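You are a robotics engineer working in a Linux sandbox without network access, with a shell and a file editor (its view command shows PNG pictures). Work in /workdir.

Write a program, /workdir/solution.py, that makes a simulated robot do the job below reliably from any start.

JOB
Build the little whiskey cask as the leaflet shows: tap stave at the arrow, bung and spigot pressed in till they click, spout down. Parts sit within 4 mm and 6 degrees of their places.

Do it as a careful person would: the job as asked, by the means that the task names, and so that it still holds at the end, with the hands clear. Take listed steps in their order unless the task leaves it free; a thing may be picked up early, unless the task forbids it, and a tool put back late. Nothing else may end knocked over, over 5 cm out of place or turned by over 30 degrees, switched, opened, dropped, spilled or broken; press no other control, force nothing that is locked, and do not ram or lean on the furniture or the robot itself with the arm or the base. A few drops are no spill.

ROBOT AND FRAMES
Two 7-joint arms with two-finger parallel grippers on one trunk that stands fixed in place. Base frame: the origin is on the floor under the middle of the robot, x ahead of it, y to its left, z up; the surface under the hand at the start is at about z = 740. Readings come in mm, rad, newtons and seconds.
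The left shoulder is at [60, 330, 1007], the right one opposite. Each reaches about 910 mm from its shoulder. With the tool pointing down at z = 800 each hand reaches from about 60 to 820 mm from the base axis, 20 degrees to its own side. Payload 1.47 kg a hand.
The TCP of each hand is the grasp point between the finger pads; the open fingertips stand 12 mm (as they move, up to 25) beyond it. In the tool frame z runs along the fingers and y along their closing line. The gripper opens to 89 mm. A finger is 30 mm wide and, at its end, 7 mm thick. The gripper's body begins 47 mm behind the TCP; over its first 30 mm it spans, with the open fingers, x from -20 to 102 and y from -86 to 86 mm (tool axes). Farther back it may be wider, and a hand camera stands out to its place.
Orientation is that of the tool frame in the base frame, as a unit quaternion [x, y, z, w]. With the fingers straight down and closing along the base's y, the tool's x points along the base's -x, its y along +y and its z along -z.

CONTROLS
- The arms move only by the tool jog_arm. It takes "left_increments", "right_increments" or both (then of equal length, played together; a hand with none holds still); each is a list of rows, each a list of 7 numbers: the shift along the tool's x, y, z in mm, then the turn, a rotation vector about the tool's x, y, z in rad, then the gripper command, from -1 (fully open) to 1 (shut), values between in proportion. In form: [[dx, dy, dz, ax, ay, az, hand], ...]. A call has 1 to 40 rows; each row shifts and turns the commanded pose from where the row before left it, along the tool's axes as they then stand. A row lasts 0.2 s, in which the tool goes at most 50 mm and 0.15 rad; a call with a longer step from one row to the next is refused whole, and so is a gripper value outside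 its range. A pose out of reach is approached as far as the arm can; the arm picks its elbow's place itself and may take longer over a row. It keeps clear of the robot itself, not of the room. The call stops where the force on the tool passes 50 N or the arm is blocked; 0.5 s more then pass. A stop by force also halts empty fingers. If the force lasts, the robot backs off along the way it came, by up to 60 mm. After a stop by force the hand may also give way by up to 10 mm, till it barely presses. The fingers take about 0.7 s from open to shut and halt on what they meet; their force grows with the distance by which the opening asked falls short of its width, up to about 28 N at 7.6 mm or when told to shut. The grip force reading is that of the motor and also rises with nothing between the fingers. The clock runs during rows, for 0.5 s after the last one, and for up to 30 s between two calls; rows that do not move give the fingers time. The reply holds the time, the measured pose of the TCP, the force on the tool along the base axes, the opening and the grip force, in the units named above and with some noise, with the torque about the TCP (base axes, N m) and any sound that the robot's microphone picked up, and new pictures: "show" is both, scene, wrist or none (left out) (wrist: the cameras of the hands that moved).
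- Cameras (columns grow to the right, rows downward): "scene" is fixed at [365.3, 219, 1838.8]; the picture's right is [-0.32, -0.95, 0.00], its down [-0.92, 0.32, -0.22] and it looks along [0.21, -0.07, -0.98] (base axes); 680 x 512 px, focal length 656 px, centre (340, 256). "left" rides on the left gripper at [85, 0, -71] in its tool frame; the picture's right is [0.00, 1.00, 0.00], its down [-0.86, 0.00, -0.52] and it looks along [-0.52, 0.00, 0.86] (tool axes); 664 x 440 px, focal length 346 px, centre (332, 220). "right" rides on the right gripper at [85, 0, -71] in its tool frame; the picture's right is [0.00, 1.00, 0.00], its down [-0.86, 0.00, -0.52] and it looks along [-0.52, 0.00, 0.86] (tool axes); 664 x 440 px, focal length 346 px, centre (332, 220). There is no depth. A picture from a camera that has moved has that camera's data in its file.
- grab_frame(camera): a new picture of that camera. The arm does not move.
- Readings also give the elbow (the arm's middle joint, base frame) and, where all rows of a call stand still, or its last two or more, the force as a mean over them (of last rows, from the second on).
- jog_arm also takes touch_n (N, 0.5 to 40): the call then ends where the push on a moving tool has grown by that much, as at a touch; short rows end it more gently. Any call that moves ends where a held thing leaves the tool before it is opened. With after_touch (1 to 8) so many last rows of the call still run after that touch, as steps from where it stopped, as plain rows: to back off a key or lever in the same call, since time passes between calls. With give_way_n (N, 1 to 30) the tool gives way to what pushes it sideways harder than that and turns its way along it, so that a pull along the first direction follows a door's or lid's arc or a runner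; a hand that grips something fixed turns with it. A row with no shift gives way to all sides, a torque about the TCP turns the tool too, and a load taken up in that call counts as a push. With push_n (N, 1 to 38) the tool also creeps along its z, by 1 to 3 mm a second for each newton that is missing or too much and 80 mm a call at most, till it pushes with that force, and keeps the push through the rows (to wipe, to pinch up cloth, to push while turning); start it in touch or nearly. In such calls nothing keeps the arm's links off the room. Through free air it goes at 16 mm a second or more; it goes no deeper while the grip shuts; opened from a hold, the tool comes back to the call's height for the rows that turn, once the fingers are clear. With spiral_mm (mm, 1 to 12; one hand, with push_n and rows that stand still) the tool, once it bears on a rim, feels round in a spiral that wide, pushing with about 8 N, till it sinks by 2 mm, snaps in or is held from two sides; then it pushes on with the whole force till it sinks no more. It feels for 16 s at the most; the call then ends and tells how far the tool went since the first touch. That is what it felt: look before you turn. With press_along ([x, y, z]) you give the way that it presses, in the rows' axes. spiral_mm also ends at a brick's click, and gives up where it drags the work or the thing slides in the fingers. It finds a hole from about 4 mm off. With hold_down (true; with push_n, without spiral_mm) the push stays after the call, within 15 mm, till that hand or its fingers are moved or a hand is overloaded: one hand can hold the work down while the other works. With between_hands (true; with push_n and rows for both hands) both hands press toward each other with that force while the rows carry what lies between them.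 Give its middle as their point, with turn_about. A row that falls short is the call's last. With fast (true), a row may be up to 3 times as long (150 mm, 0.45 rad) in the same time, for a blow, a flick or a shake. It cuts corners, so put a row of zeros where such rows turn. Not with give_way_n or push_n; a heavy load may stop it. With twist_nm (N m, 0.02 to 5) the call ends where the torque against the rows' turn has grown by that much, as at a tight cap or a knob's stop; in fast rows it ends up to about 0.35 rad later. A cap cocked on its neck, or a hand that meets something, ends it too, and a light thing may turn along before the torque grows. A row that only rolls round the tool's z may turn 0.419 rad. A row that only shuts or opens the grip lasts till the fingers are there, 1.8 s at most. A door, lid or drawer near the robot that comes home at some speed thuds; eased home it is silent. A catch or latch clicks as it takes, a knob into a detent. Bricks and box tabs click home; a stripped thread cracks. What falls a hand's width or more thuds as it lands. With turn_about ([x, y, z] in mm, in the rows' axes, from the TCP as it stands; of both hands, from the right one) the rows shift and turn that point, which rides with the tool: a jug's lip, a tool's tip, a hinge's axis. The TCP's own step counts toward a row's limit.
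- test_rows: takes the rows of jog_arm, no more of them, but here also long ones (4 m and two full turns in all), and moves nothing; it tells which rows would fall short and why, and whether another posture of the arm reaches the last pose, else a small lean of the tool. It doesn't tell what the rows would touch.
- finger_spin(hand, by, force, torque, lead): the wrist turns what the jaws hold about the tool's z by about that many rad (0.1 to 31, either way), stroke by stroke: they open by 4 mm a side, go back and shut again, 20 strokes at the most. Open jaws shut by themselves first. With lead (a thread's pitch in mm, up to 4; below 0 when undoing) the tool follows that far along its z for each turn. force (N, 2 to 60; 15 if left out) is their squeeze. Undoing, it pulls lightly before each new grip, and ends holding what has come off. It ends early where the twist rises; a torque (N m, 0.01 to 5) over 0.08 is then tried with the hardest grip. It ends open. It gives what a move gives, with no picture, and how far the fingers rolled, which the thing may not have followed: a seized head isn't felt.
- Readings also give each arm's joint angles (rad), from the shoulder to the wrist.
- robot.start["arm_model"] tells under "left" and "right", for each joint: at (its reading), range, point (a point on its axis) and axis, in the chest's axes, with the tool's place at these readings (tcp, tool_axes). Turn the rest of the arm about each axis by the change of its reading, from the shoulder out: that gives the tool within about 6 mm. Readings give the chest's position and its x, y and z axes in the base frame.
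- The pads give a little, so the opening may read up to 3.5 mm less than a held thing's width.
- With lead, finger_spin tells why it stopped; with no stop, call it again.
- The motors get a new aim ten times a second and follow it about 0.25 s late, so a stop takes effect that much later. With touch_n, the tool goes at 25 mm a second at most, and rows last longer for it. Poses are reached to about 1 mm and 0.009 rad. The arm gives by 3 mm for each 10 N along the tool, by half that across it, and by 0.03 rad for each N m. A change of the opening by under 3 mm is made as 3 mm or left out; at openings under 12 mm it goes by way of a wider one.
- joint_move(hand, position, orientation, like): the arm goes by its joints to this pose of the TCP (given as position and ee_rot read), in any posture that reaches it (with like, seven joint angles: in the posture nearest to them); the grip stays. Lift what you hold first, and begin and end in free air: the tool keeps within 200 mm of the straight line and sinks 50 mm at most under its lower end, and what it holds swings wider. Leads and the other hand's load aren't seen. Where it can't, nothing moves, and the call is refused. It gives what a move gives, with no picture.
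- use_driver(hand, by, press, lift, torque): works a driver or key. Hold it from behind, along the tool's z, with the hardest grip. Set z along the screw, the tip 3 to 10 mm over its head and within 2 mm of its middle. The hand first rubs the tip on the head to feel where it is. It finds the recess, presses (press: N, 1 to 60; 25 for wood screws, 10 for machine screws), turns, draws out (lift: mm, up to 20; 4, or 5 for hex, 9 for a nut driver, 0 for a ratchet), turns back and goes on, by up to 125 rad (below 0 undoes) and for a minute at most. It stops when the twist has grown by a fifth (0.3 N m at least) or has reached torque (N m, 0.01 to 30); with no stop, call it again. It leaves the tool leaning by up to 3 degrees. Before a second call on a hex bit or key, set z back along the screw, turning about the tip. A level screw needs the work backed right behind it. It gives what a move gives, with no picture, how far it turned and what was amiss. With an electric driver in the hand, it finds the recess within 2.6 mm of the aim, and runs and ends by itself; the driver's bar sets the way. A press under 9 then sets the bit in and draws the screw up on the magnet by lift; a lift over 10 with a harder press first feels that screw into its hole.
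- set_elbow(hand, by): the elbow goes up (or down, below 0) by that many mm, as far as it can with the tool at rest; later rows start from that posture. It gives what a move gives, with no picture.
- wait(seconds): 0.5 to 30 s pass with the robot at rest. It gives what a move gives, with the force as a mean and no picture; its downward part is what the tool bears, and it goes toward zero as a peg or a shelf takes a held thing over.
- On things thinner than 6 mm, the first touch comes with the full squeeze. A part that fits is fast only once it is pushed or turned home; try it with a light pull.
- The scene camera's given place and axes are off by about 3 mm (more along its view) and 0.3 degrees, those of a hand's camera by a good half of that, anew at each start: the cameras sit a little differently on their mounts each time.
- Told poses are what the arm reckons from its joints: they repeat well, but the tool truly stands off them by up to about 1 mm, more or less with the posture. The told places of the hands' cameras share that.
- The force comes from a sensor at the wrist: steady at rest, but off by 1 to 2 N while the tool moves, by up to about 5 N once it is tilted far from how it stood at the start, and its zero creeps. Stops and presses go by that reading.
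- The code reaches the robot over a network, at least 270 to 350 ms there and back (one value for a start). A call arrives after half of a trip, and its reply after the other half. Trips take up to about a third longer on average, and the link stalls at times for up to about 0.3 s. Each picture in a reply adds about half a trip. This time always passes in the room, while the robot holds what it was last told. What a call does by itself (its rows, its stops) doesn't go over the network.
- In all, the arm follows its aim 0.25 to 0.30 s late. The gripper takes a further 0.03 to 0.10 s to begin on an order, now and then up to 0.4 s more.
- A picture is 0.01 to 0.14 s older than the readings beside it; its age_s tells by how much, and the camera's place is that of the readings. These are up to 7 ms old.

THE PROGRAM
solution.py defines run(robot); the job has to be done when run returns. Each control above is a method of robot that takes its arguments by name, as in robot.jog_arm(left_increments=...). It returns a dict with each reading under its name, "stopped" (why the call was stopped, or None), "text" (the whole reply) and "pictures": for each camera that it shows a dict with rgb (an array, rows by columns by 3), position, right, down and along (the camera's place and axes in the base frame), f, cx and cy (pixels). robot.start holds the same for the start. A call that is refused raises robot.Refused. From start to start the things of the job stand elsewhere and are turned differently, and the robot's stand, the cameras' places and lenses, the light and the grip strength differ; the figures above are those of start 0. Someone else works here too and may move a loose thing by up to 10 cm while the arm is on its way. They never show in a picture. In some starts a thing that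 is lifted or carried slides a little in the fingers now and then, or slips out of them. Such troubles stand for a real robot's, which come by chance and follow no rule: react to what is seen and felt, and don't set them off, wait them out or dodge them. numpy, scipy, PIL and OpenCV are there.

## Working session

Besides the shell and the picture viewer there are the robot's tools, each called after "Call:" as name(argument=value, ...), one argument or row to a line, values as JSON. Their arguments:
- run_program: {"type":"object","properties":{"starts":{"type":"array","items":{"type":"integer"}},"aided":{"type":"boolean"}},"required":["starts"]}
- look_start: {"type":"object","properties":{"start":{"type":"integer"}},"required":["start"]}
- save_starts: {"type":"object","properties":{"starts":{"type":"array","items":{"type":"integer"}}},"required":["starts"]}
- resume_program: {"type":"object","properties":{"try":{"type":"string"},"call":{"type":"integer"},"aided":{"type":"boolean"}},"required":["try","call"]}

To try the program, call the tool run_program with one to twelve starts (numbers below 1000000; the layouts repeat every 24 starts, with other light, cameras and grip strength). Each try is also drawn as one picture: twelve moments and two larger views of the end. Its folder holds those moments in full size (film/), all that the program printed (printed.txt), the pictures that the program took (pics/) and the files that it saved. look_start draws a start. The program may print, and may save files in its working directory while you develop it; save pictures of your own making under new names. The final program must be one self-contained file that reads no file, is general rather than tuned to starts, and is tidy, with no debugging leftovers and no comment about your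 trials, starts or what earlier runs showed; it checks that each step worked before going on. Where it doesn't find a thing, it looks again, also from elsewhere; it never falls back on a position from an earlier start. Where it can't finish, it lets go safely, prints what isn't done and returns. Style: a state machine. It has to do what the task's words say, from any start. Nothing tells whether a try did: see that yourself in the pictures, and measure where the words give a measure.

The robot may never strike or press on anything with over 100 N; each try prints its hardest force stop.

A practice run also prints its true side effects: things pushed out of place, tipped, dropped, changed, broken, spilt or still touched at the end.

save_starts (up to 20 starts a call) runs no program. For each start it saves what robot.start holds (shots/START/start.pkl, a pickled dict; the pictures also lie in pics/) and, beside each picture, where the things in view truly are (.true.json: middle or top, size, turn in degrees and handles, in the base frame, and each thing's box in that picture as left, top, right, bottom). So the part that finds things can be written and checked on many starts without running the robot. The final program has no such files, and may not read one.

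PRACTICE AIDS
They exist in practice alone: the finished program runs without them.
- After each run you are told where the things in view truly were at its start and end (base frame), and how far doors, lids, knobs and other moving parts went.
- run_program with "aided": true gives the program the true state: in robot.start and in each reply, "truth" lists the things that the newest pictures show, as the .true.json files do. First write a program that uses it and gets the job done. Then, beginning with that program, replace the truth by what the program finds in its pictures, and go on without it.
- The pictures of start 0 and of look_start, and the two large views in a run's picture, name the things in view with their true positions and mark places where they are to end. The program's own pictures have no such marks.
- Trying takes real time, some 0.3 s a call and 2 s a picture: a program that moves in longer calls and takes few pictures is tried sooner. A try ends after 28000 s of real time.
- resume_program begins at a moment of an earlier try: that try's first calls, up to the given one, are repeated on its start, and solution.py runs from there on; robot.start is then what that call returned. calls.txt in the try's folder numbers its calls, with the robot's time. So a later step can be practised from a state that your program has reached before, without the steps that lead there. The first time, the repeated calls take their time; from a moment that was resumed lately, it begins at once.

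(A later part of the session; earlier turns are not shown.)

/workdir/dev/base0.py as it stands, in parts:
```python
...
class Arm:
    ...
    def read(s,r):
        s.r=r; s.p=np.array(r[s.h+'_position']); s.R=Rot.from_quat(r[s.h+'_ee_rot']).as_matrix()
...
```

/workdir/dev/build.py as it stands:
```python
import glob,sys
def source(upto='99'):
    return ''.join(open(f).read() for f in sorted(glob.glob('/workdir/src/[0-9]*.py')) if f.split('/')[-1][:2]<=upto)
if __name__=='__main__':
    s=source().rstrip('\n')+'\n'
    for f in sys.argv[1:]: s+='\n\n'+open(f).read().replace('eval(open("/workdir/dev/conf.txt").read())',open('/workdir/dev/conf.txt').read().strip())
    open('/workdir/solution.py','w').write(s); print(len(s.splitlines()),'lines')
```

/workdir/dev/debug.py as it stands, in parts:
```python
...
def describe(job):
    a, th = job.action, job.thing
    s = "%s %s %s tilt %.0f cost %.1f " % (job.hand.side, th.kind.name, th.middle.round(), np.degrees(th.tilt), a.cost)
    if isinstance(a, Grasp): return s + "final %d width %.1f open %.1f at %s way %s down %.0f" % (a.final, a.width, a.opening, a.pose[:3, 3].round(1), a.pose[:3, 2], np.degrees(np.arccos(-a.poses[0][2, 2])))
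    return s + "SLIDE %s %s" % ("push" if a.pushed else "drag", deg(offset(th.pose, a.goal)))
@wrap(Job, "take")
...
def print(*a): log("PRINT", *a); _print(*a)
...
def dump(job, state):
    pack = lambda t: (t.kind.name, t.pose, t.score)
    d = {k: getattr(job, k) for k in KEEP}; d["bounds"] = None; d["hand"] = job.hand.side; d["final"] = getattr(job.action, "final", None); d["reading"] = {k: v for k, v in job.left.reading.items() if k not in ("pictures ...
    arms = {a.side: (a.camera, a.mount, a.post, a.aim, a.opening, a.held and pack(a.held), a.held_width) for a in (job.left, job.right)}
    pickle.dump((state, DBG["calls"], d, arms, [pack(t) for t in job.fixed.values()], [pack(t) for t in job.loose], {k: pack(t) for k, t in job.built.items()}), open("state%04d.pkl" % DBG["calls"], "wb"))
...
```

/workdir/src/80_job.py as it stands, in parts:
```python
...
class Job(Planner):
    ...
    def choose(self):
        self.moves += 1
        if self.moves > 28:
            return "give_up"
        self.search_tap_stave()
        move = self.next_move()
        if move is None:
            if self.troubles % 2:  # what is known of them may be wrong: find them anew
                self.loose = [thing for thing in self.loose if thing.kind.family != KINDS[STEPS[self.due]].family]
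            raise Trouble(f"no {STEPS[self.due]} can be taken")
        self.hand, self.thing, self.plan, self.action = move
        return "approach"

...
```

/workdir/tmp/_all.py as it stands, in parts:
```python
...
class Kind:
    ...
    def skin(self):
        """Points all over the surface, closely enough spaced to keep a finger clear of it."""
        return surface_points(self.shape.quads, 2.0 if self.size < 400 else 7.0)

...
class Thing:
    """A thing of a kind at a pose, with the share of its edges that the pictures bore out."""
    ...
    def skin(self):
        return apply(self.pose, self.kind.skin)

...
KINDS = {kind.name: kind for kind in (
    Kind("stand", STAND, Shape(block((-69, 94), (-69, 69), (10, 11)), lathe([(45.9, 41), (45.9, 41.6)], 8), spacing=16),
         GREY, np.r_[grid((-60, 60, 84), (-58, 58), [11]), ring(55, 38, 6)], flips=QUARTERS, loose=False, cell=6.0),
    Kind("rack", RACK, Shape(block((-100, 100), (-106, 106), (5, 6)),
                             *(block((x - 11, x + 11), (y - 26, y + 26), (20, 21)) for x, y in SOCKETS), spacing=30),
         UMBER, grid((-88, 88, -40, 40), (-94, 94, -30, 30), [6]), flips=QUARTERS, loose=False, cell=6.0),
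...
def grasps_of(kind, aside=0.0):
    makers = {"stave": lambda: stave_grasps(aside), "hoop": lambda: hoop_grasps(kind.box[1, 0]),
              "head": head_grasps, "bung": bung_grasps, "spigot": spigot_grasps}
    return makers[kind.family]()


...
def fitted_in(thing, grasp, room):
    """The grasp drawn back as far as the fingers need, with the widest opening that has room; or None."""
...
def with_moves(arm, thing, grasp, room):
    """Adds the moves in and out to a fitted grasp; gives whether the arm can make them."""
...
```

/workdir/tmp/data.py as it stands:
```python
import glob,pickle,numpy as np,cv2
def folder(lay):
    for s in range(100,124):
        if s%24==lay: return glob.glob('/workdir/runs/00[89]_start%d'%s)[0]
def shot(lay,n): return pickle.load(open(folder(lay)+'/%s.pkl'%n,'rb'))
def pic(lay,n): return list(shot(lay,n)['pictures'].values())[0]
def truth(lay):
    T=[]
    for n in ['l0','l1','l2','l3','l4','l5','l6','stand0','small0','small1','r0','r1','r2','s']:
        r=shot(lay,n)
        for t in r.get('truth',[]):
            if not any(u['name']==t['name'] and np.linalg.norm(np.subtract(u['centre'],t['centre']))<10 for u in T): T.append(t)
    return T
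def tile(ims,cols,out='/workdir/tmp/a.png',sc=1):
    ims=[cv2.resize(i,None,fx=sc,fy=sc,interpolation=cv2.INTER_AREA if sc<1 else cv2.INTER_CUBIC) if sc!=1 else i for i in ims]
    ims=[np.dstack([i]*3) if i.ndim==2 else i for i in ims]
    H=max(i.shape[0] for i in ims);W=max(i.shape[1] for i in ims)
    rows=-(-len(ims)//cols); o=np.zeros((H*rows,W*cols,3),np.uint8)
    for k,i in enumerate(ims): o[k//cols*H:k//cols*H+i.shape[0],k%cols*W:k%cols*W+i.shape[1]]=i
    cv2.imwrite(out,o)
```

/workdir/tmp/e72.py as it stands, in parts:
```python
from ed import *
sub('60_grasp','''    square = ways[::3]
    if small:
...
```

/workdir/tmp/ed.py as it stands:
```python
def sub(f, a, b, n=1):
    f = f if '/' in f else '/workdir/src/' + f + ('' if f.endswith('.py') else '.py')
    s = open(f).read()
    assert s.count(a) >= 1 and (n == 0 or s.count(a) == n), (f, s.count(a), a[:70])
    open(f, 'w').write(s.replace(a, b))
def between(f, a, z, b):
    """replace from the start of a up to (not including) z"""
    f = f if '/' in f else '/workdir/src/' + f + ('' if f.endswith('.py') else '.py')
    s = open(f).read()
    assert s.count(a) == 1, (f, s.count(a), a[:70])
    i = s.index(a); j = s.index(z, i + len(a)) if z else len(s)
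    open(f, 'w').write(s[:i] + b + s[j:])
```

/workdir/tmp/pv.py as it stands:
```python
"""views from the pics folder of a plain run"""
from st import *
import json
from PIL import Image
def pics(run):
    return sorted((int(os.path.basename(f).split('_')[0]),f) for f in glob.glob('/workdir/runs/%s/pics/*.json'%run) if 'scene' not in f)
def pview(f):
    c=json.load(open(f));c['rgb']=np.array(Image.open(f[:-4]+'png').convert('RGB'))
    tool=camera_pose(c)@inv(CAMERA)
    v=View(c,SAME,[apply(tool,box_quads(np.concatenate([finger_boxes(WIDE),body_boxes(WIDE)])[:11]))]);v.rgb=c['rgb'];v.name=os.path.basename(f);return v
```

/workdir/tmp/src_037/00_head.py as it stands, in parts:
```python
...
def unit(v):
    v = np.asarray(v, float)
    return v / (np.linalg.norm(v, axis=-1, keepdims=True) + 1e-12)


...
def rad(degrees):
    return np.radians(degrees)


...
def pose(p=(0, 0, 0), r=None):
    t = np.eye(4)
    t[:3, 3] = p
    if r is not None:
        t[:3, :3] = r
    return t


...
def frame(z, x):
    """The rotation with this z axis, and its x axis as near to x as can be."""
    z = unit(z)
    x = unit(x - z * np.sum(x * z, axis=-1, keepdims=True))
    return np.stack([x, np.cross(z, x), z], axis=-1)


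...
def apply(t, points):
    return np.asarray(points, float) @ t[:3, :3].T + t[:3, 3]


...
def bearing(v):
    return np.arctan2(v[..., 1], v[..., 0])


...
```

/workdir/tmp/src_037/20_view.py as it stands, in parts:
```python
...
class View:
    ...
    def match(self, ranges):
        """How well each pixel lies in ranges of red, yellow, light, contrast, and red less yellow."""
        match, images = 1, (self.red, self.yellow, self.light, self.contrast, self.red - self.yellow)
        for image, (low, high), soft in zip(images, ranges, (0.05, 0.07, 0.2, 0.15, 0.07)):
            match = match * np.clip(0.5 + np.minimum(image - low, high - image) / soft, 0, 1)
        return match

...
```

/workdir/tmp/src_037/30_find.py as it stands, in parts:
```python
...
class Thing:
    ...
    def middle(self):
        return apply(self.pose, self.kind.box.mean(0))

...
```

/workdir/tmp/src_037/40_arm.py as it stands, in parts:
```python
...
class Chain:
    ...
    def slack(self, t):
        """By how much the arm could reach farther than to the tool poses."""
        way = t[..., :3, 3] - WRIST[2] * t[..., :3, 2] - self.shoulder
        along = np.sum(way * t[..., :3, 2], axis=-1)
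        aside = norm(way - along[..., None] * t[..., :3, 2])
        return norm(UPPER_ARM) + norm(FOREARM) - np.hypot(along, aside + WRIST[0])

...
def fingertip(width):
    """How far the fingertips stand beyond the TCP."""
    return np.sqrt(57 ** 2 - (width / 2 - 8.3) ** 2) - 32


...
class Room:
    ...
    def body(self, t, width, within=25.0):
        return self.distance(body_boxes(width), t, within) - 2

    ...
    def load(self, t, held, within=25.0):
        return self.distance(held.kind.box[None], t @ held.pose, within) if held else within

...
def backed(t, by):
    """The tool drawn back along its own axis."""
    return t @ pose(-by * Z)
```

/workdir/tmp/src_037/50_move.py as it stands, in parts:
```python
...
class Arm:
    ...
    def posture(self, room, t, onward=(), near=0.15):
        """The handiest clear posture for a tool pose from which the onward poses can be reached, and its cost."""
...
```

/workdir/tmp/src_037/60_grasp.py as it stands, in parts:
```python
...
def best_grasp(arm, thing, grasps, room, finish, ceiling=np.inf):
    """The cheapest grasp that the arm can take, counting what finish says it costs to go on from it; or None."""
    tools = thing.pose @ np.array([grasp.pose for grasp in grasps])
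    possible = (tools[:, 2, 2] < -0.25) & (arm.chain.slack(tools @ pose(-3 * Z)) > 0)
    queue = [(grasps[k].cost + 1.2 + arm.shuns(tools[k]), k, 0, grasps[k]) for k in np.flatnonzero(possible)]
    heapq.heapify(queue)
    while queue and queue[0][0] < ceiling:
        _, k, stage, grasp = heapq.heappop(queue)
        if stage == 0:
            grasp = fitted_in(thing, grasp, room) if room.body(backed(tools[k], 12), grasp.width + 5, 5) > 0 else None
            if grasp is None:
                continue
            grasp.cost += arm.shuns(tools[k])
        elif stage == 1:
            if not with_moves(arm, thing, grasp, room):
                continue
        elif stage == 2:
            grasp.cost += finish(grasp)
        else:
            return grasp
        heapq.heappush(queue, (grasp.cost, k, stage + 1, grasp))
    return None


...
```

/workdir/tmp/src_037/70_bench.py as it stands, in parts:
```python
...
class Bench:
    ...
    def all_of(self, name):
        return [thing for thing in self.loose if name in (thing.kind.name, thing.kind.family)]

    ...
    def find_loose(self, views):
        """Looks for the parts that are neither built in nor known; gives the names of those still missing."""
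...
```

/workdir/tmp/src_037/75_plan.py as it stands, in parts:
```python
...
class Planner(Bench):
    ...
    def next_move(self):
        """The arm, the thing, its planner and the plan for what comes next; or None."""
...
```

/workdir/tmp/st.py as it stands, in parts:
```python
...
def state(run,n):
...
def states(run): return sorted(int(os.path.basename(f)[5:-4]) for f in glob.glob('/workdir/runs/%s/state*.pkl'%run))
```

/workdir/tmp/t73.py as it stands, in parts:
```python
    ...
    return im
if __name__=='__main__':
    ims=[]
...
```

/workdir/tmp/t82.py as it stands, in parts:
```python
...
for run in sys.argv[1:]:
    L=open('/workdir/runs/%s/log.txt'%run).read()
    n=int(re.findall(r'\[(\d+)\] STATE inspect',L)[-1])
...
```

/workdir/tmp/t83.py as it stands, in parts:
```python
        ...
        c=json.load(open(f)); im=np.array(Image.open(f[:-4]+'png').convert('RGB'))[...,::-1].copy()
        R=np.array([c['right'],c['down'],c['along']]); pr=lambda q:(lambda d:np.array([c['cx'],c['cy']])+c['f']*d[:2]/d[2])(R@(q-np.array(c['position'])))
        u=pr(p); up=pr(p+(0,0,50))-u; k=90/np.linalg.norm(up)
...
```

```bash
cd /workdir/tmp; grep -n "def slack" -A22 ../src/40_arm.py; cat > t84.py <<'E'
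from pv import *
run='037_start522'
P=pics(run)[-14:]
V=[pview(f) for n,f in P]
print([v.name for v in V])
j,_=state('032_start498',states('032_start498')[-1])
print([(t.kind.name,t.middle.round()) for t in j.loose if t.kind.family=='stave'],len(j.built),{n:t.middle.round() for n,t in j.fixed.items()})
j.loose=[t for t in j.loose if t.kind.family!='stave']
m=j.find_loose(V); print(m,[(t.kind.name,t.middle.round(),round(t.score,2),t.pose[:3,:3].round(2)) for t in j.all_of('stave')],len(j.strays))
pickle.dump([t.pose for t in j.all_of('stave')],open('far522.pkl','wb'))
E
SEE=1 timeout 500 python3 t84.py
```

```text
56:    def slack(self, t):
57-        """By how much the arm could reach farther than to the tool poses."""
58-        way = t[..., :3, 3] - WRIST[2] * t[..., :3, 2] - self.shoulder
59-        along = np.sum(way * t[..., :3, 2], axis=-1)
60-        aside = norm(way - along[..., None] * t[..., :3, 2])
61-        return norm(UPPER_ARM) + norm(FOREARM) - np.hypot(along, aside + WRIST[0])
62-
63-    def postures(self, t):
64-        """The postures that put the tool at t, the handiest first, and how awkward each is."""
65-        roll = np.linspace(-2.95, 2.95, 150)
66-        hand = t[:3, :3] @ HALF_TURN @ about(2, -roll)
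67-        reach = t[:3, 3] - self.shoulder - hand @ WRIST
68-        upper, fore = norm(UPPER_ARM), norm(FOREARM)
69-        cosine = (norm(reach) ** 2 - upper ** 2 - fore ** 2) / (2 * upper * fore)
70-        k = np.abs(cosine) < 1
71-        roll, hand, way, bend = roll[k], hand[k], unit(reach[k]), 0.3998 + np.arccos(cosine[k])
72-        local = unit(about(1, -bend) @ UPPER_ARM + FOREARM)
73-        pivot = hand[:, :, 1]
74-        side = way - pivot * np.sum(way * pivot, axis=1, keepdims=True)
75-        along = local[:, 2:] / (norm(side)[:, None] + 1e-9)
76-        found = []
77-        for branch in (1, -1):
78-            z = along * unit(side) + branch * np.sqrt(np.clip(1 - along ** 2, 0, 1)) * np.cross(pivot, unit(side))
['1345_right.json', '1347_right.json', '1350_left.json', '1352_left.json', '1354_left.json', '1356_left.json', '1358_left.json', '1360_left.json', '1362_right.json', '1364_right.json', '1368_right.json', '1371_left.json', '1373_left.json', '1375_left.json']
[] 7 {'stand': array([545., 124., 761.]), 'rack': array([737., 355., 751.]), 'holder': array([758., 138., 754.]), 'leaflet': array([941., 111., 873.])}
[] [('oak stave', array([954., 444., 749.]), np.float64(0.54), array([[ 0.38,  0.01,  0.93],
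       [ 0.93, -0.01, -0.38],
       [ 0.  ,  1.  , -0.01]]))] 0
```

```bash
cd /workdir/tmp; cat > t85.py <<'E'
from st import *
import _all
j,_=state('032_start498',states('032_start498')[-1])
j.loose=[t for t in j.loose if t.kind.family!='stave']; j.strays=np.zeros((0,3))
th=Thing(KINDS['oak stave'],pickle.load(open('far522.pkl','rb'))[0]); j.loose.append(th)
arm=j.left; print(arm.chain.shoulder, th.skin[:,2].min())
room=j.room(arm,[th],alone=True)
G=grasps_of(th.kind); tools=th.pose@np.array([g.pose for g in G])
sl=arm.chain.slack(tools@pose(-3*Z))
for k in np.argsort(-sl*(tools[:,2,2]<-.25))[:14]:
    g=G[k]; f=fitted_in(th,g,room) if room.body(backed(tools[k],12),g.width+5,5)>0 else 'body'
    w=f if f is None or isinstance(f,str) else with_moves(arm,th,f,room)
    print(round(sl[k]),g.pose[:3,3].round(),g.pose[:3,2].round(2),round(g.width),w, '' if w in(None,'body') else (round(f.cost,1),round(float(arm.chain.slack(th.pose@f.pose)))))
E
timeout 500 python3 t85.py; sed -n 78,112p ../src/40_arm.py
```

```text
[  60.   330.  1007.2] 740.0
-235 [-2. -8. 28.] [0.22 0.91 0.34] 42 body 
-244 [ 0. -8.  0.] [0.   0.94 0.34] 44 body 
-229 [-1. -8.  0.] [0.11 0.93 0.34] 44 body 
-257 [ 1. -8.  0.] [-0.11  0.93  0.34] 44 body 
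-252 [ 1. -8. -7.] [-0.11  0.93  0.34] 44 body 
-208 [-2. -8. -7.] [0.22 0.91 0.34] 44 body 
-265 [ 2. -8. -7.] [-0.22  0.91  0.34] 44 body 
-239 [ 0. -8. -7.] [0.   0.94 0.34] 44 body 
-224 [-1. -8. -7.] [0.11 0.93 0.34] 44 body 
-252 [ 1. -8. -7.] [-0.11  0.93  0.34] 44 body 
-208 [-2. -8. -7.] [0.22 0.91 0.34] 44 body 
-265 [ 2. -8. -7.] [-0.22  0.91  0.34] 44 body 
-270 [ 2. -8.  0.] [-0.22  0.91  0.34] 44 body 
-289 [ 2. -8. 28.] [-0.22  0.91  0.34] 42 body 
            z = along * unit(side) + branch * np.sqrt(np.clip(1 - along ** 2, 0, 1)) * np.cross(pivot, unit(side))
            x = (way - local[:, 2:] * z) / local[:, :1]
            lower = np.stack([x, np.cross(z, x), z], axis=-1)
            top, end = lower @ about(1, -bend), lower.transpose(0, 2, 1) @ hand
            for s in (1, -1):
                found.append(np.stack([np.arctan2(s * top[:, 1, 2], s * top[:, 0, 2]),
                                       s * np.arccos(np.clip(top[:, 2, 2], -1, 1)),
                                       np.arctan2(s * top[:, 2, 1], -s * top[:, 2, 0]), bend,
                                       np.arctan2(-end[:, 0, 1], end[:, 1, 1]),
                                       np.arctan2(-end[:, 2, 0], end[:, 2, 2]), roll], axis=1)[np.abs(along[:, 0]) < 1])
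        q = np.concatenate(found) * self.signs
        q = q[(self.leeway(q) > 0.12) & (np.abs(q[:, 0]) < 2.0) & (np.abs(q[:, 2]) < 2.0)]
        cost = self.awkwardness(q)
        order = np.argsort(cost)
        return q[order], cost[order]

    def awkwardness(self, q):
        """Twisted arms, low elbows, joints near their ends and a nearly straight wrist all count."""
        elbow = self.links(q)[1]
        return (0.3 * q[..., 2] ** 2 + 0.3 * q[..., 4] ** 2 + np.clip(1200 - elbow[..., 2], 0, None) / 150
                + 8 * np.clip(0.4 - self.leeway(q), 0, None) + 3 * np.clip(0.45 - np.abs(q[..., 5]), 0, None)
                + 0.1 * np.abs(q[..., 6]))


def fingertip(width):
    """How far the fingertips stand beyond the TCP."""
    return np.sqrt(57 ** 2 - (width / 2 - 8.3) ** 2) - 32


def both_sides(boxes):
    boxes = np.array(boxes, float)
    return np.concatenate([boxes, np.sort(boxes * np.array([1, -1, 1])[:, None], axis=2)]).transpose(0, 2, 1)


def finger_boxes(width, closed=None):
```

```bash
cd /workdir/tmp; sed -i 's/np.argsort(-sl\*(tools\[:,2,2\]<-.25))/np.argsort(-sl+1e4*(tools[:,2,2]>-.25))/' t85.py; cat >> t85.py <<'E'
end=apply(th.pose,(0,6,-50)); out=unit((end-arm.chain.shoulder)*(1,1,0))
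for lean in rad([30,40,50,60,70]):
    way=np.sin(lean)*out-np.cos(lean)*Z
    for sign in (1,-1):
        r=frame(way,sign*Z); t=pose(end,r)@pose((15.5*np.sign(r[2,0]),0,-fingertip(0)))
        print(round(np.degrees(lean)),sign,round(float(arm.chain.slack(t))),round(room.body(t,0),1),arm.posture(room,t)[1])
E
timeout 500 python3 t85.py
```

```text
[  60.   330.  1007.2] 740.0
-2 [  0.   2. -44.] [ 0.   -0.5   0.87] 41 True (np.float64(5.9), 17)
-2 [  0.   2. -44.] [ 0.   -0.5   0.87] 41 body 
-5 [  0.  30. -66.] [ 0.   -0.78  0.63] 41 None 
-5 [  0.  30. -66.] [ 0.   -0.78  0.63] 41 None 
-6 [  0.  27. -65.] [ 0.   -0.78  0.63] 41 None 
-6 [  0.  27. -65.] [ 0.   -0.78  0.63] 41 None 
-8 [  0.  25. -63.] [ 0.   -0.78  0.63] 41 None 
-8 [  0.  25. -63.] [ 0.   -0.78  0.63] 41 None 
-10 [  0.  23. -61.] [ 0.   -0.78  0.63] 41 False (np.float64(inf), -12)
-10 [  0.  23. -61.] [ 0.   -0.78  0.63] 41 False (np.float64(inf), -12)
-12 [  0.  20. -59.] [ 0.   -0.78  0.63] 41 False (np.float64(inf), -13)
-12 [  0.  20. -59.] [ 0.   -0.78  0.63] 41 False (np.float64(inf), -13)
-13 [  0.   2. -30.] [ 0.   -0.5   0.87] 42 True (np.float64(5.2), 6)
-13 [  0.   2. -30.] [ 0.   -0.5   0.87] 42 body 
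30 1 -23 23.0 inf
30 -1 -23 23.0 inf
40 1 6 23.0 2.7391147142265555
40 -1 6 11.8 3.978835895328367
50 1 25 23.0 2.651231472005856
50 -1 25 -7.2 3.009090927784958
60 1 32 10.6 2.270012324995484
60 -1 32 -26.7 2.429207631146968
70 1 28 -0.9 3.2776888533129704
70 -1 28 -47.5 2.602498239053454
```

```bash
cd /workdir/tmp; python3 - <<'E'
from ed import *
sub('60_grasp','arm.chain.slack(tools @ pose(-3 * Z)) > 0)','arm.chain.slack(tools @ pose(-25 * Z)) > 0)')
E
cat lib.py | head -20; cat > t86.py <<'E'
from st import *
import re
def desc(m):
    if m is None: return None
    arm,th,_,a=m
    s="%s %s %s tilt %.0f cost %.1f "%(arm.side,th.kind.name,th.middle.round(),np.degrees(th.tilt),a.cost)
    if isinstance(a,Grasp): return s+"final %d w %.1f at %s way %s down %.0f slack %.0f"%(a.final,a.width,a.pose[:3,3].round(),a.pose[:3,2].round(2),np.degrees(np.arccos(-a.poses[0][2,2])),arm.chain.slack(a.poses[0]))
    return s+"SLIDE %s %s"%("push" if a.pushed else "drag",a.shift.round())
if __name__=='__main__':
  for run in sys.argv[1:]:
    L=open('/workdir/runs/%s/log.txt'%run).read().split('\n'); print('==',run); last=None; nn=0
    for i,l in enumerate(L):
        m=re.match(r'\[(\d+)\] STATE choose',l)
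        if m: last=int(m.group(1))
        if last and ('SLIDE' in l or 'can be taken' in l and nn<1):
            nn+='can be taken' in l
            j,_=state(run,last); t0=time.time()
            print(last,'was',re.sub(r' +',' ',l.split('] ',1)[1])[:75]); print('     now',desc(j.next_move()),'%.0fs'%(time.time()-t0),flush=True); last=None
E
timeout 570 python3 t86.py 032_start498 026_start426
```

```text
import sys,time,pickle,glob
sys.path.insert(0,'/workdir/dev')
import build
open('/workdir/tmp/_all.py','w').write(build.source())
from _all import *
from data import *
np.set_printoptions(precision=2,suppress=True,linewidth=170)
def draw(v,rgb,items,sc=2,gam=0.7,crop=None,screens=None):
    im=cv2.resize((255*(rgb[...,::-1]/255.)**gam).astype(np.uint8),None,fx=sc,fy=sc,interpolation=cv2.INTER_CUBIC);U=[]
    cols=[(0,255,0),(255,0,255),(255,255,0),(0,0,255),(255,0,0),(0,255,255),(255,255,255),(128,255,128)]
    for n,(shape,t) in enumerate(items):
        k,w=v.shown_edges(shape,t,screens);P=apply(t,shape.points[k]);T=shape.tangents[k]@t[:3,:3].T*0.8
        a=(v.project(P-T)+.5)*sc-.5;b=(v.project(P+T)+.5)*sc-.5;U.append(a)
        for p,q in zip(a,b): cv2.line(im,tuple(np.round(p*8).astype(int).tolist()),tuple(np.round(q*8).astype(int).tolist()),cols[n%8],1,cv2.LINE_AA,3)
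    if crop is not None and len(np.concatenate(U)):
        U=np.concatenate(U);lo=np.maximum(U.min(0)-crop,0).astype(int);hi=(U.max(0)+crop).astype(int);im=im[lo[1]:hi[1],lo[0]:hi[0]]
    return im
def shape_fit(make,x0,obs,sig,its=6,slack=FREE):
    """obs: list of (views,t); fits shape parameters with a free pose for each"""
    x=np.array(x0,float);T=[t for _,t in obs]
== 032_start498
546 was TAKE left oak stave [853. 434. 759.] tilt 95 cost 1.2 SLIDE drag [29.4 63.5
     now None 1s
639 was TAKE left oak stave [869. 474. 756.] tilt 91 cost 1.3 SLIDE drag [14.8 31.7
     now None 1s
655 was TAKE left oak stave [876. 495. 752.] tilt 81 cost 0.9 SLIDE drag [-18.8 29.
     now left oak stave [881. 504. 756.] tilt 82 cost 13.8 final 0 w 39.7 at [ -7. -25. -40.] way [0.22 0.91 0.34] down 30 slack 7 0s
697 was TAKE left oak stave [851. 518. 749.] tilt 90 cost 3.7 SLIDE push [ -3.2 -69
     now left oak stave [851. 518. 749.] tilt 91 cost 4.7 SLIDE push [ -2. -35.   0.] 1s
714 was TAKE left oak stave [856. 455. 749.] tilt 88 cost 2.5 SLIDE push [ 0.6 -35.
     now left oak stave [856. 456. 749.] tilt 89 cost 2.7 SLIDE push [  1. -35.   0.] 0s
729 was TAKE left oak stave [857. 430. 749.] tilt 91 cost 0.9 SLIDE drag [-1.6 35. 
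     now left oak stave [857. 425. 749.] tilt 86 cost 2.1 SLIDE drag [ 31. -16.   0.] 1s
746 was TAKE left oak stave [858. 461. 749.] tilt 90 cost 1.5 SLIDE drag [-61.7 33.
     now left oak stave [858. 461. 749.] tilt 91 cost 1.7 SLIDE drag [-62.  33.   0.] 2s
848 was PRINT choose: no oak stave can be taken
     now None 3s
== 026_start426
366 was TAKE left oak stave [764. 437. 762.] tilt 91 cost 2.4 SLIDE push [-26.8 106
     now left oak stave [764. 438. 762.] tilt 90 cost 1.8 SLIDE push [-17.  68.   0.] 1s
384 was TAKE left oak stave [752. 507. 760.] tilt 93 cost 0.2 SLIDE drag [-40.7 57.
     now left oak stave [752. 506. 760.] tilt 94 cost 0.8 SLIDE drag [29. 20.  0.] 3s
517 was TAKE left oak stave [854. 430. 760.] tilt 95 cost 2.1 SLIDE drag [ 2.7 -34.
     now left oak stave [853. 431. 760.] tilt 94 cost 0.9 SLIDE drag [-3. 35.  0.] 1s
557 was TAKE left oak stave [866. 402. 751.] tilt 83 cost 1.0 SLIDE drag [ 26.6 -22
     now left oak stave [866. 403. 751.] tilt 83 cost 1.2 SLIDE drag [ -6. -34.   0.] 2s
604 was TAKE left oak stave [874. 401. 750.] tilt 84 cost 1.1 SLIDE drag [ 11.2 -8.
     now None 3s
652 was TAKE left oak stave [892. 393. 750.] tilt 84 cost 2.8 SLIDE drag [ 2.1 -13.
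     now None 3s
693 was TAKE left oak stave [896. 387. 750.] tilt 84 cost 6.0 SLIDE drag [ 1.5 -13.
     now left oak stave [896. 388. 751.] tilt 83 cost 17.7 final 0 w 39.5 at [ -8. -28.  -0.] way [0.22 0.91 0.34] down 33 slack 3 0s
710 was TAKE left oak stave [895. 386. 751.] tilt 83 cost 2.6 SLIDE drag [ -8.9 109
     now left oak stave [892. 380. 749.] tilt 88 cost 1.5 SLIDE drag [-18.  30.   0.] 0s
757 was TAKE left oak stave [884. 496. 750.] tilt 84 cost 1.4 SLIDE drag [-39. 58.1
     now left oak stave [884. 497. 750.] tilt 85 cost 15.9 final 0 w 39.8 at [ -8. -27. -29.] way [0.22 0.91 0.34] down 28 slack 3 0s
774 was TAKE left oak stave [842. 558. 749.] tilt 90 cost 2.3 SLIDE push [-66.9 20.
     now left oak stave [842. 558. 749.] tilt 90 cost 2.4 SLIDE drag [-14.  -3.   0.] 3s
957 was PRINT choose: no oak stave can be taken
     now None 3s
```

```bash
cd /workdir/tmp; cat > t87.py <<'E'
from t86 import *
j,_=state(sys.argv[1],int(sys.argv[2]))
arm=j.left; print(len(j.strays),j.troubles, j.fixed['rack'].pose[:3,3].round(),np.degrees(bearing(j.fixed['rack'].pose[:3,0])))
for th in j.all_of('stave'):
    print(th.middle.round(),'z',th.pose[:3,2],'y',th.pose[:3,1],'%.2f'%th.score)
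    room=j.room(arm,[th],alone=True)
    G=grasps_of(th.kind); tools=th.pose@np.array([g.pose for g in G])
    sl=arm.chain.slack(tools@pose(-25*Z))
    for k in np.argsort(-sl+1e4*(tools[:,2,2]>-.25))[:24]:
        g=G[k]; f=fitted_in(th,g,room) if room.body(backed(tools[k],12),g.width+5,5)>0 else 'body'
        w=f if f is None or isinstance(f,str) else with_moves(arm,th,f,room)
        if w!='body' and sl[k]>-15: print('  ',round(sl[k]),g.pose[:3,3].round(),g.pose[:3,2].round(2),round(g.width),w, '' if w is None else (round(float(f.cost),1),round(float(arm.chain.slack(th.pose@f.pose)))))
E
timeout 500 python3 t87.py 032_start498 546; ls ../runs/032_start498/d55*; ls ../runs/037_start522/pics | grep png | sort -n | awk -F_ '$1>600 && $1<1010' | sed 's/.png//;s/_left/l/;s/_right/r/' | tr '\n' ' '
```

```text
3584 0 [737. 355. 740.] 1.4428163757669035
[852. 433. 758.] z [ 0.42  0.9  -0.09] y [-0.2  -0.   -0.98] 0.61
   0 [  0.   2. -44.] [0.   0.5  0.87] 41 None 
   -5 [ -2.  -8. -48.] [0.22 0.91 0.34] 41 False (inf, -6)
   -5 [ -2.  -8. -48.] [0.22 0.91 0.34] 41 False (inf, -6)
   -11 [ -2.  -8. -34.] [0.22 0.91 0.34] 42 None 
   -11 [ -2.  -8. -34.] [0.22 0.91 0.34] 42 None 
../runs/032_start498/d551_refit.jpg
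615r 616r 617l 619r 620l 625r 626l 629l 631l 639r 641r 642l 647r 648l 657r 658l 662l 665l 673l 676l 680r 682r 684r 686r 688r 691l 693l 695l 697l 699l 701l 703l 705l 715l 718l 720l 722l 725r 727r 729r 731r 733r 736l 738l 740l 742l 744l 746l 748r 750r 753r 757l 759l 761l 763l 765l 775l 778l 780l 782l 784l 786l 794l 797l 799l 801l 803l 811l 814l 816l 818l 826l 829l 832l 834l 843l 847l 850r 852r 854r 856r 858r 861l 863l 865l 867l 869l 871l 873r 876r 879r 882l 886l 888l 890l 892l 904r 905r 906l 908r 909l 914r 915l 919l 921l 930r 932r 933l 938r 939l 946r 947l 950r 952r 954r 956r 958r 962l 964l 966l 968l 970l 972l 975r 977r 979r 981r 983r 986l 988l 990l 992l 994l 996l 998r 1000r 1003r 1006l 1008l 
```

```bash
cd /workdir/tmp; cat > t88.py <<'E'
import sys,glob,os,json,cv2,numpy as np
from PIL import Image
run=sys.argv[1]; ims=[]
for n in sys.argv[2:]:
    f=glob.glob('/workdir/runs/%s/pics/%s_left.json'%(run,n))[0]
    c=json.load(open(f)); im=np.array(Image.open(f[:-4]+'png').convert('RGB'))[...,::-1].copy()
    R=np.array([c['right'],c['down'],c['along']])
    r,k=np.mgrid[0:330,0:330]; P=np.stack([1030-r*1.0,620-k*1.0,np.full(r.shape,756.)],-1)
    d=(P-c['position'])@R.T; u=(np.array([c['cx'],c['cy']])+c['f']*d[...,:2]/d[...,2:]).astype(np.float32)
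    o=cv2.remap(im,u[...,0],u[...,1],cv2.INTER_CUBIC); o=(255*(o/255.)**.7).astype(np.uint8); cv2.putText(o,n,(4,22),0,.7,(0,255,0),2); ims.append(o)
while len(ims)%6: ims.append(0*ims[0])
cv2.imwrite('m.png',np.vstack([np.hstack(ims[i:i+6]) for i in range(0,len(ims),6)]))
E
python3 t88.py 037_start522 662 665 673 676 703 715 720 757 763 775 780 786 797 803 814 818 829 834 847 865 882 888 892 964
```

```text
(no output)
```

View /workdir/tmp/m.png

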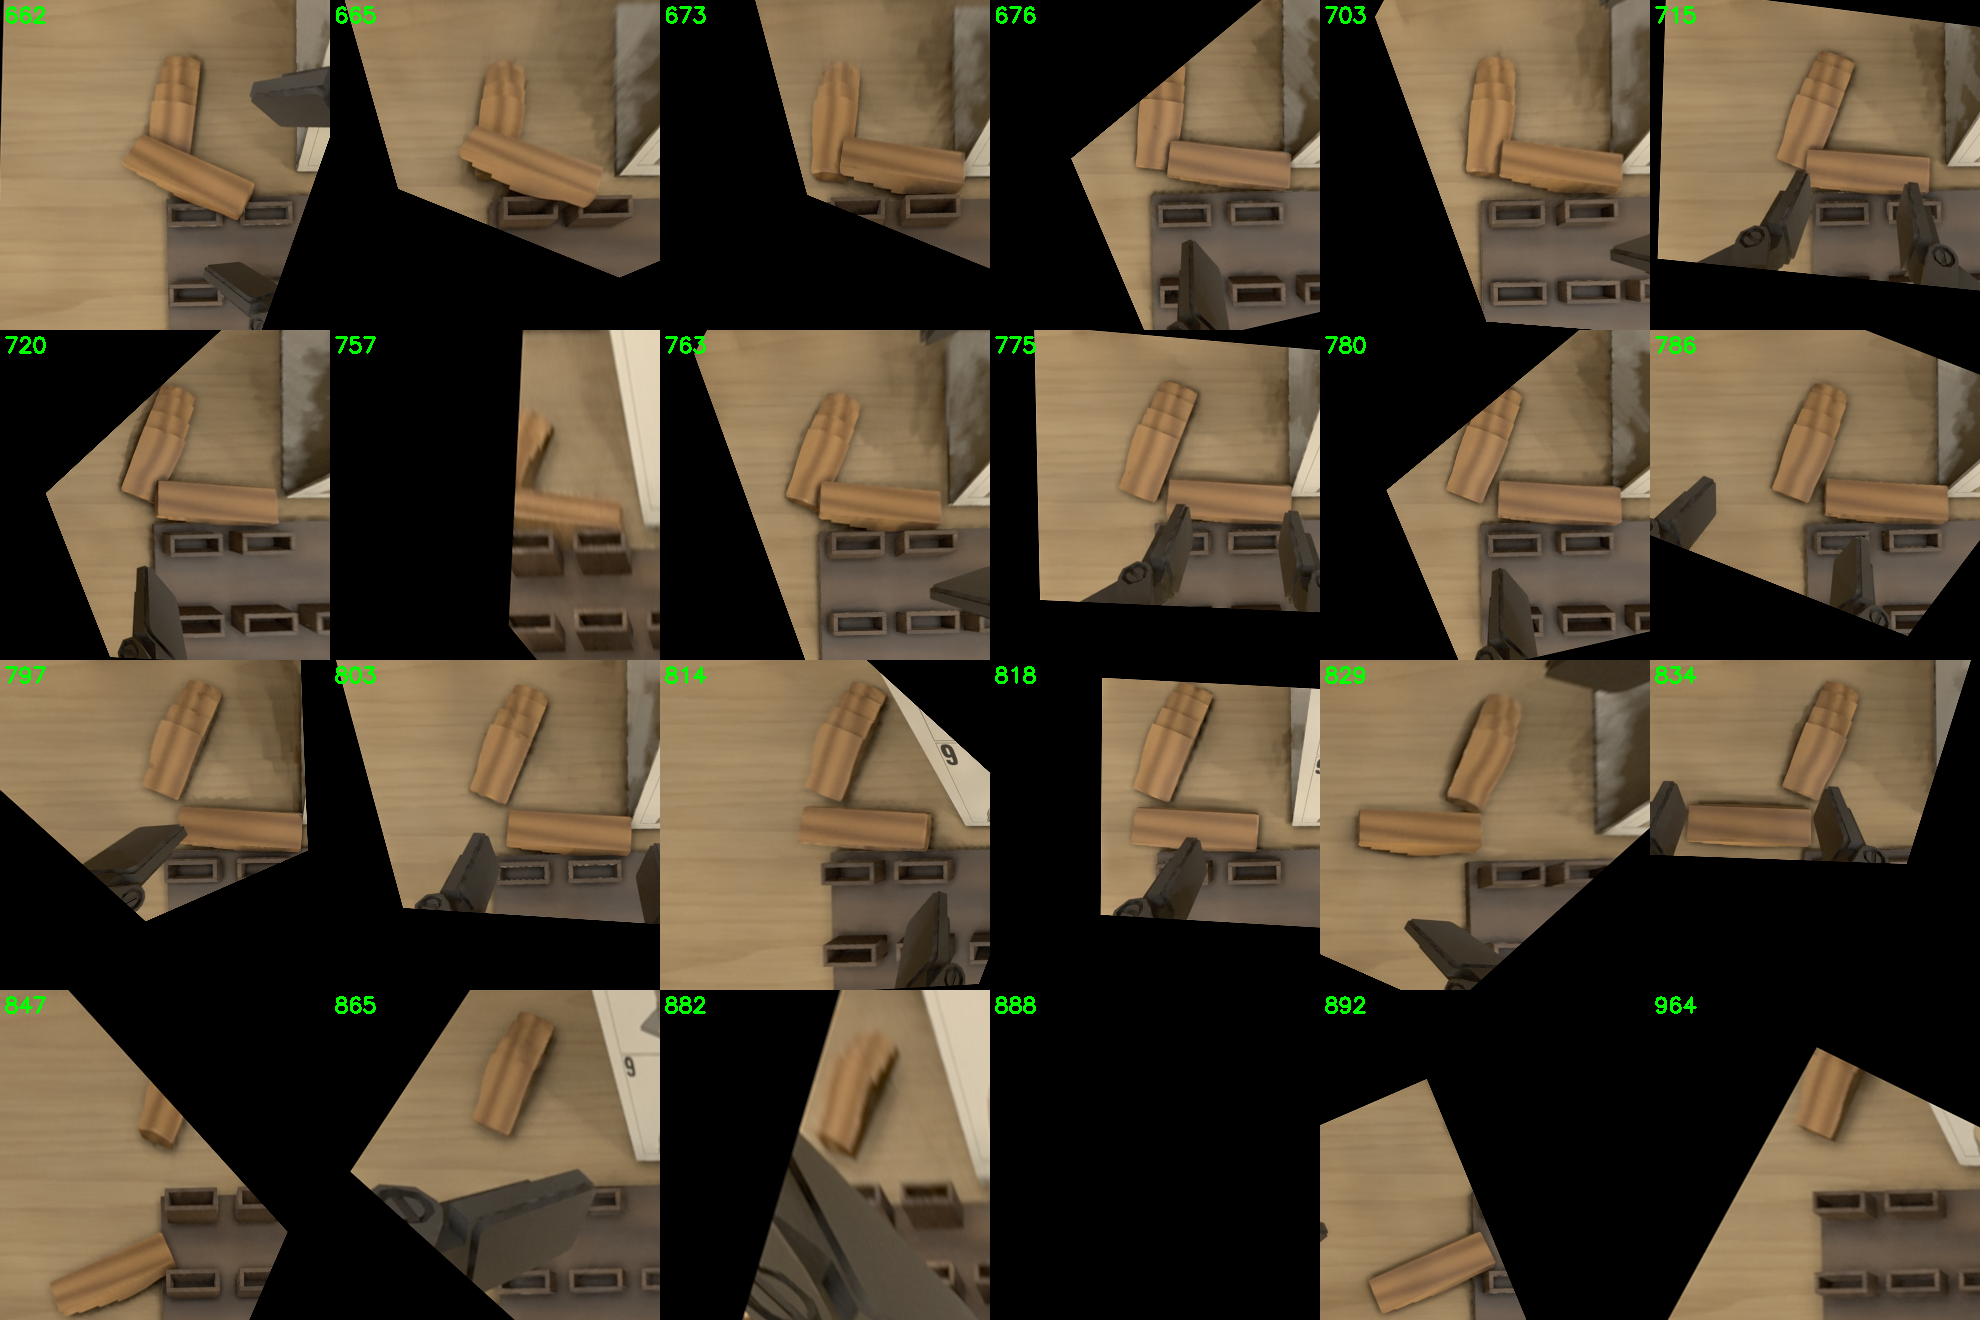

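```bash
cd /workdir && diff -r src tmp/src_037; cmp solution.py tmp/solution_037.py && echo same; wc -l src/*.py solution.py; cat tmp/t85.py; echo ------; cat tmp/t86.py
```

```text
diff -r src/60_grasp.py tmp/src_037/60_grasp.py
240c240
<     possible = (tools[:, 2, 2] < -0.25) & (arm.chain.slack(tools @ pose(-25 * Z)) > 0)
---
>     possible = (tools[:, 2, 2] < -0.25) & (arm.chain.slack(tools @ pose(-3 * Z)) > 0)
same
   112 src/00_head.py
   118 src/10_shapes.py
   262 src/20_view.py
   363 src/30_find.py
   235 src/40_arm.py
   324 src/50_move.py
   451 src/60_grasp.py
   419 src/70_bench.py
   251 src/75_plan.py
   506 src/80_job.py
  3041 solution.py
  6082 total
from st import *
import _all
j,_=state('032_start498',states('032_start498')[-1])
j.loose=[t for t in j.loose if t.kind.family!='stave']; j.strays=np.zeros((0,3))
th=Thing(KINDS['oak stave'],pickle.load(open('far522.pkl','rb'))[0]); j.loose.append(th)
arm=j.left; print(arm.chain.shoulder, th.skin[:,2].min())
room=j.room(arm,[th],alone=True)
G=grasps_of(th.kind); tools=th.pose@np.array([g.pose for g in G])
sl=arm.chain.slack(tools@pose(-3*Z))
for k in np.argsort(-sl+1e4*(tools[:,2,2]>-.25))[:14]:
    g=G[k]; f=fitted_in(th,g,room) if room.body(backed(tools[k],12),g.width+5,5)>0 else 'body'
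    w=f if f is None or isinstance(f,str) else with_moves(arm,th,f,room)
    print(round(sl[k]),g.pose[:3,3].round(),g.pose[:3,2].round(2),round(g.width),w, '' if w in(None,'body') else (round(f.cost,1),round(float(arm.chain.slack(th.pose@f.pose)))))
end=apply(th.pose,(0,6,-50)); out=unit((end-arm.chain.shoulder)*(1,1,0))
for lean in rad([30,40,50,60,70]):
    way=np.sin(lean)*out-np.cos(lean)*Z
    for sign in (1,-1):
        r=frame(way,sign*Z); t=pose(end,r)@pose((15.5*np.sign(r[2,0]),0,-fingertip(0)))
        print(round(np.degrees(lean)),sign,round(float(arm.chain.slack(t))),round(room.body(t,0),1),arm.posture(room,t)[1])
------
from st import *
import re
def desc(m):
    if m is None: return None
    arm,th,_,a=m
    s="%s %s %s tilt %.0f cost %.1f "%(arm.side,th.kind.name,th.middle.round(),np.degrees(th.tilt),a.cost)
    if isinstance(a,Grasp): return s+"final %d w %.1f at %s way %s down %.0f slack %.0f"%(a.final,a.width,a.pose[:3,3].round(),a.pose[:3,2].round(2),np.degrees(np.arccos(-a.poses[0][2,2])),arm.chain.slack(a.poses[0]))
    return s+"SLIDE %s %s"%("push" if a.pushed else "drag",a.shift.round())
if __name__=='__main__':
  for run in sys.argv[1:]:
    L=open('/workdir/runs/%s/log.txt'%run).read().split('\n'); print('==',run); last=None; nn=0
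    for i,l in enumerate(L):
        m=re.match(r'\[(\d+)\] STATE choose',l)
        if m: last=int(m.group(1))
        if last and ('SLIDE' in l or 'can be taken' in l and nn<1):
            nn+='can be taken' in l
            j,_=state(run,last); t0=time.time()
            print(last,'was',re.sub(r' +',' ',l.split('] ',1)[1])[:75]); print('     now',desc(j.next_move()),'%.0fs'%(time.time()-t0),flush=True); last=None
```

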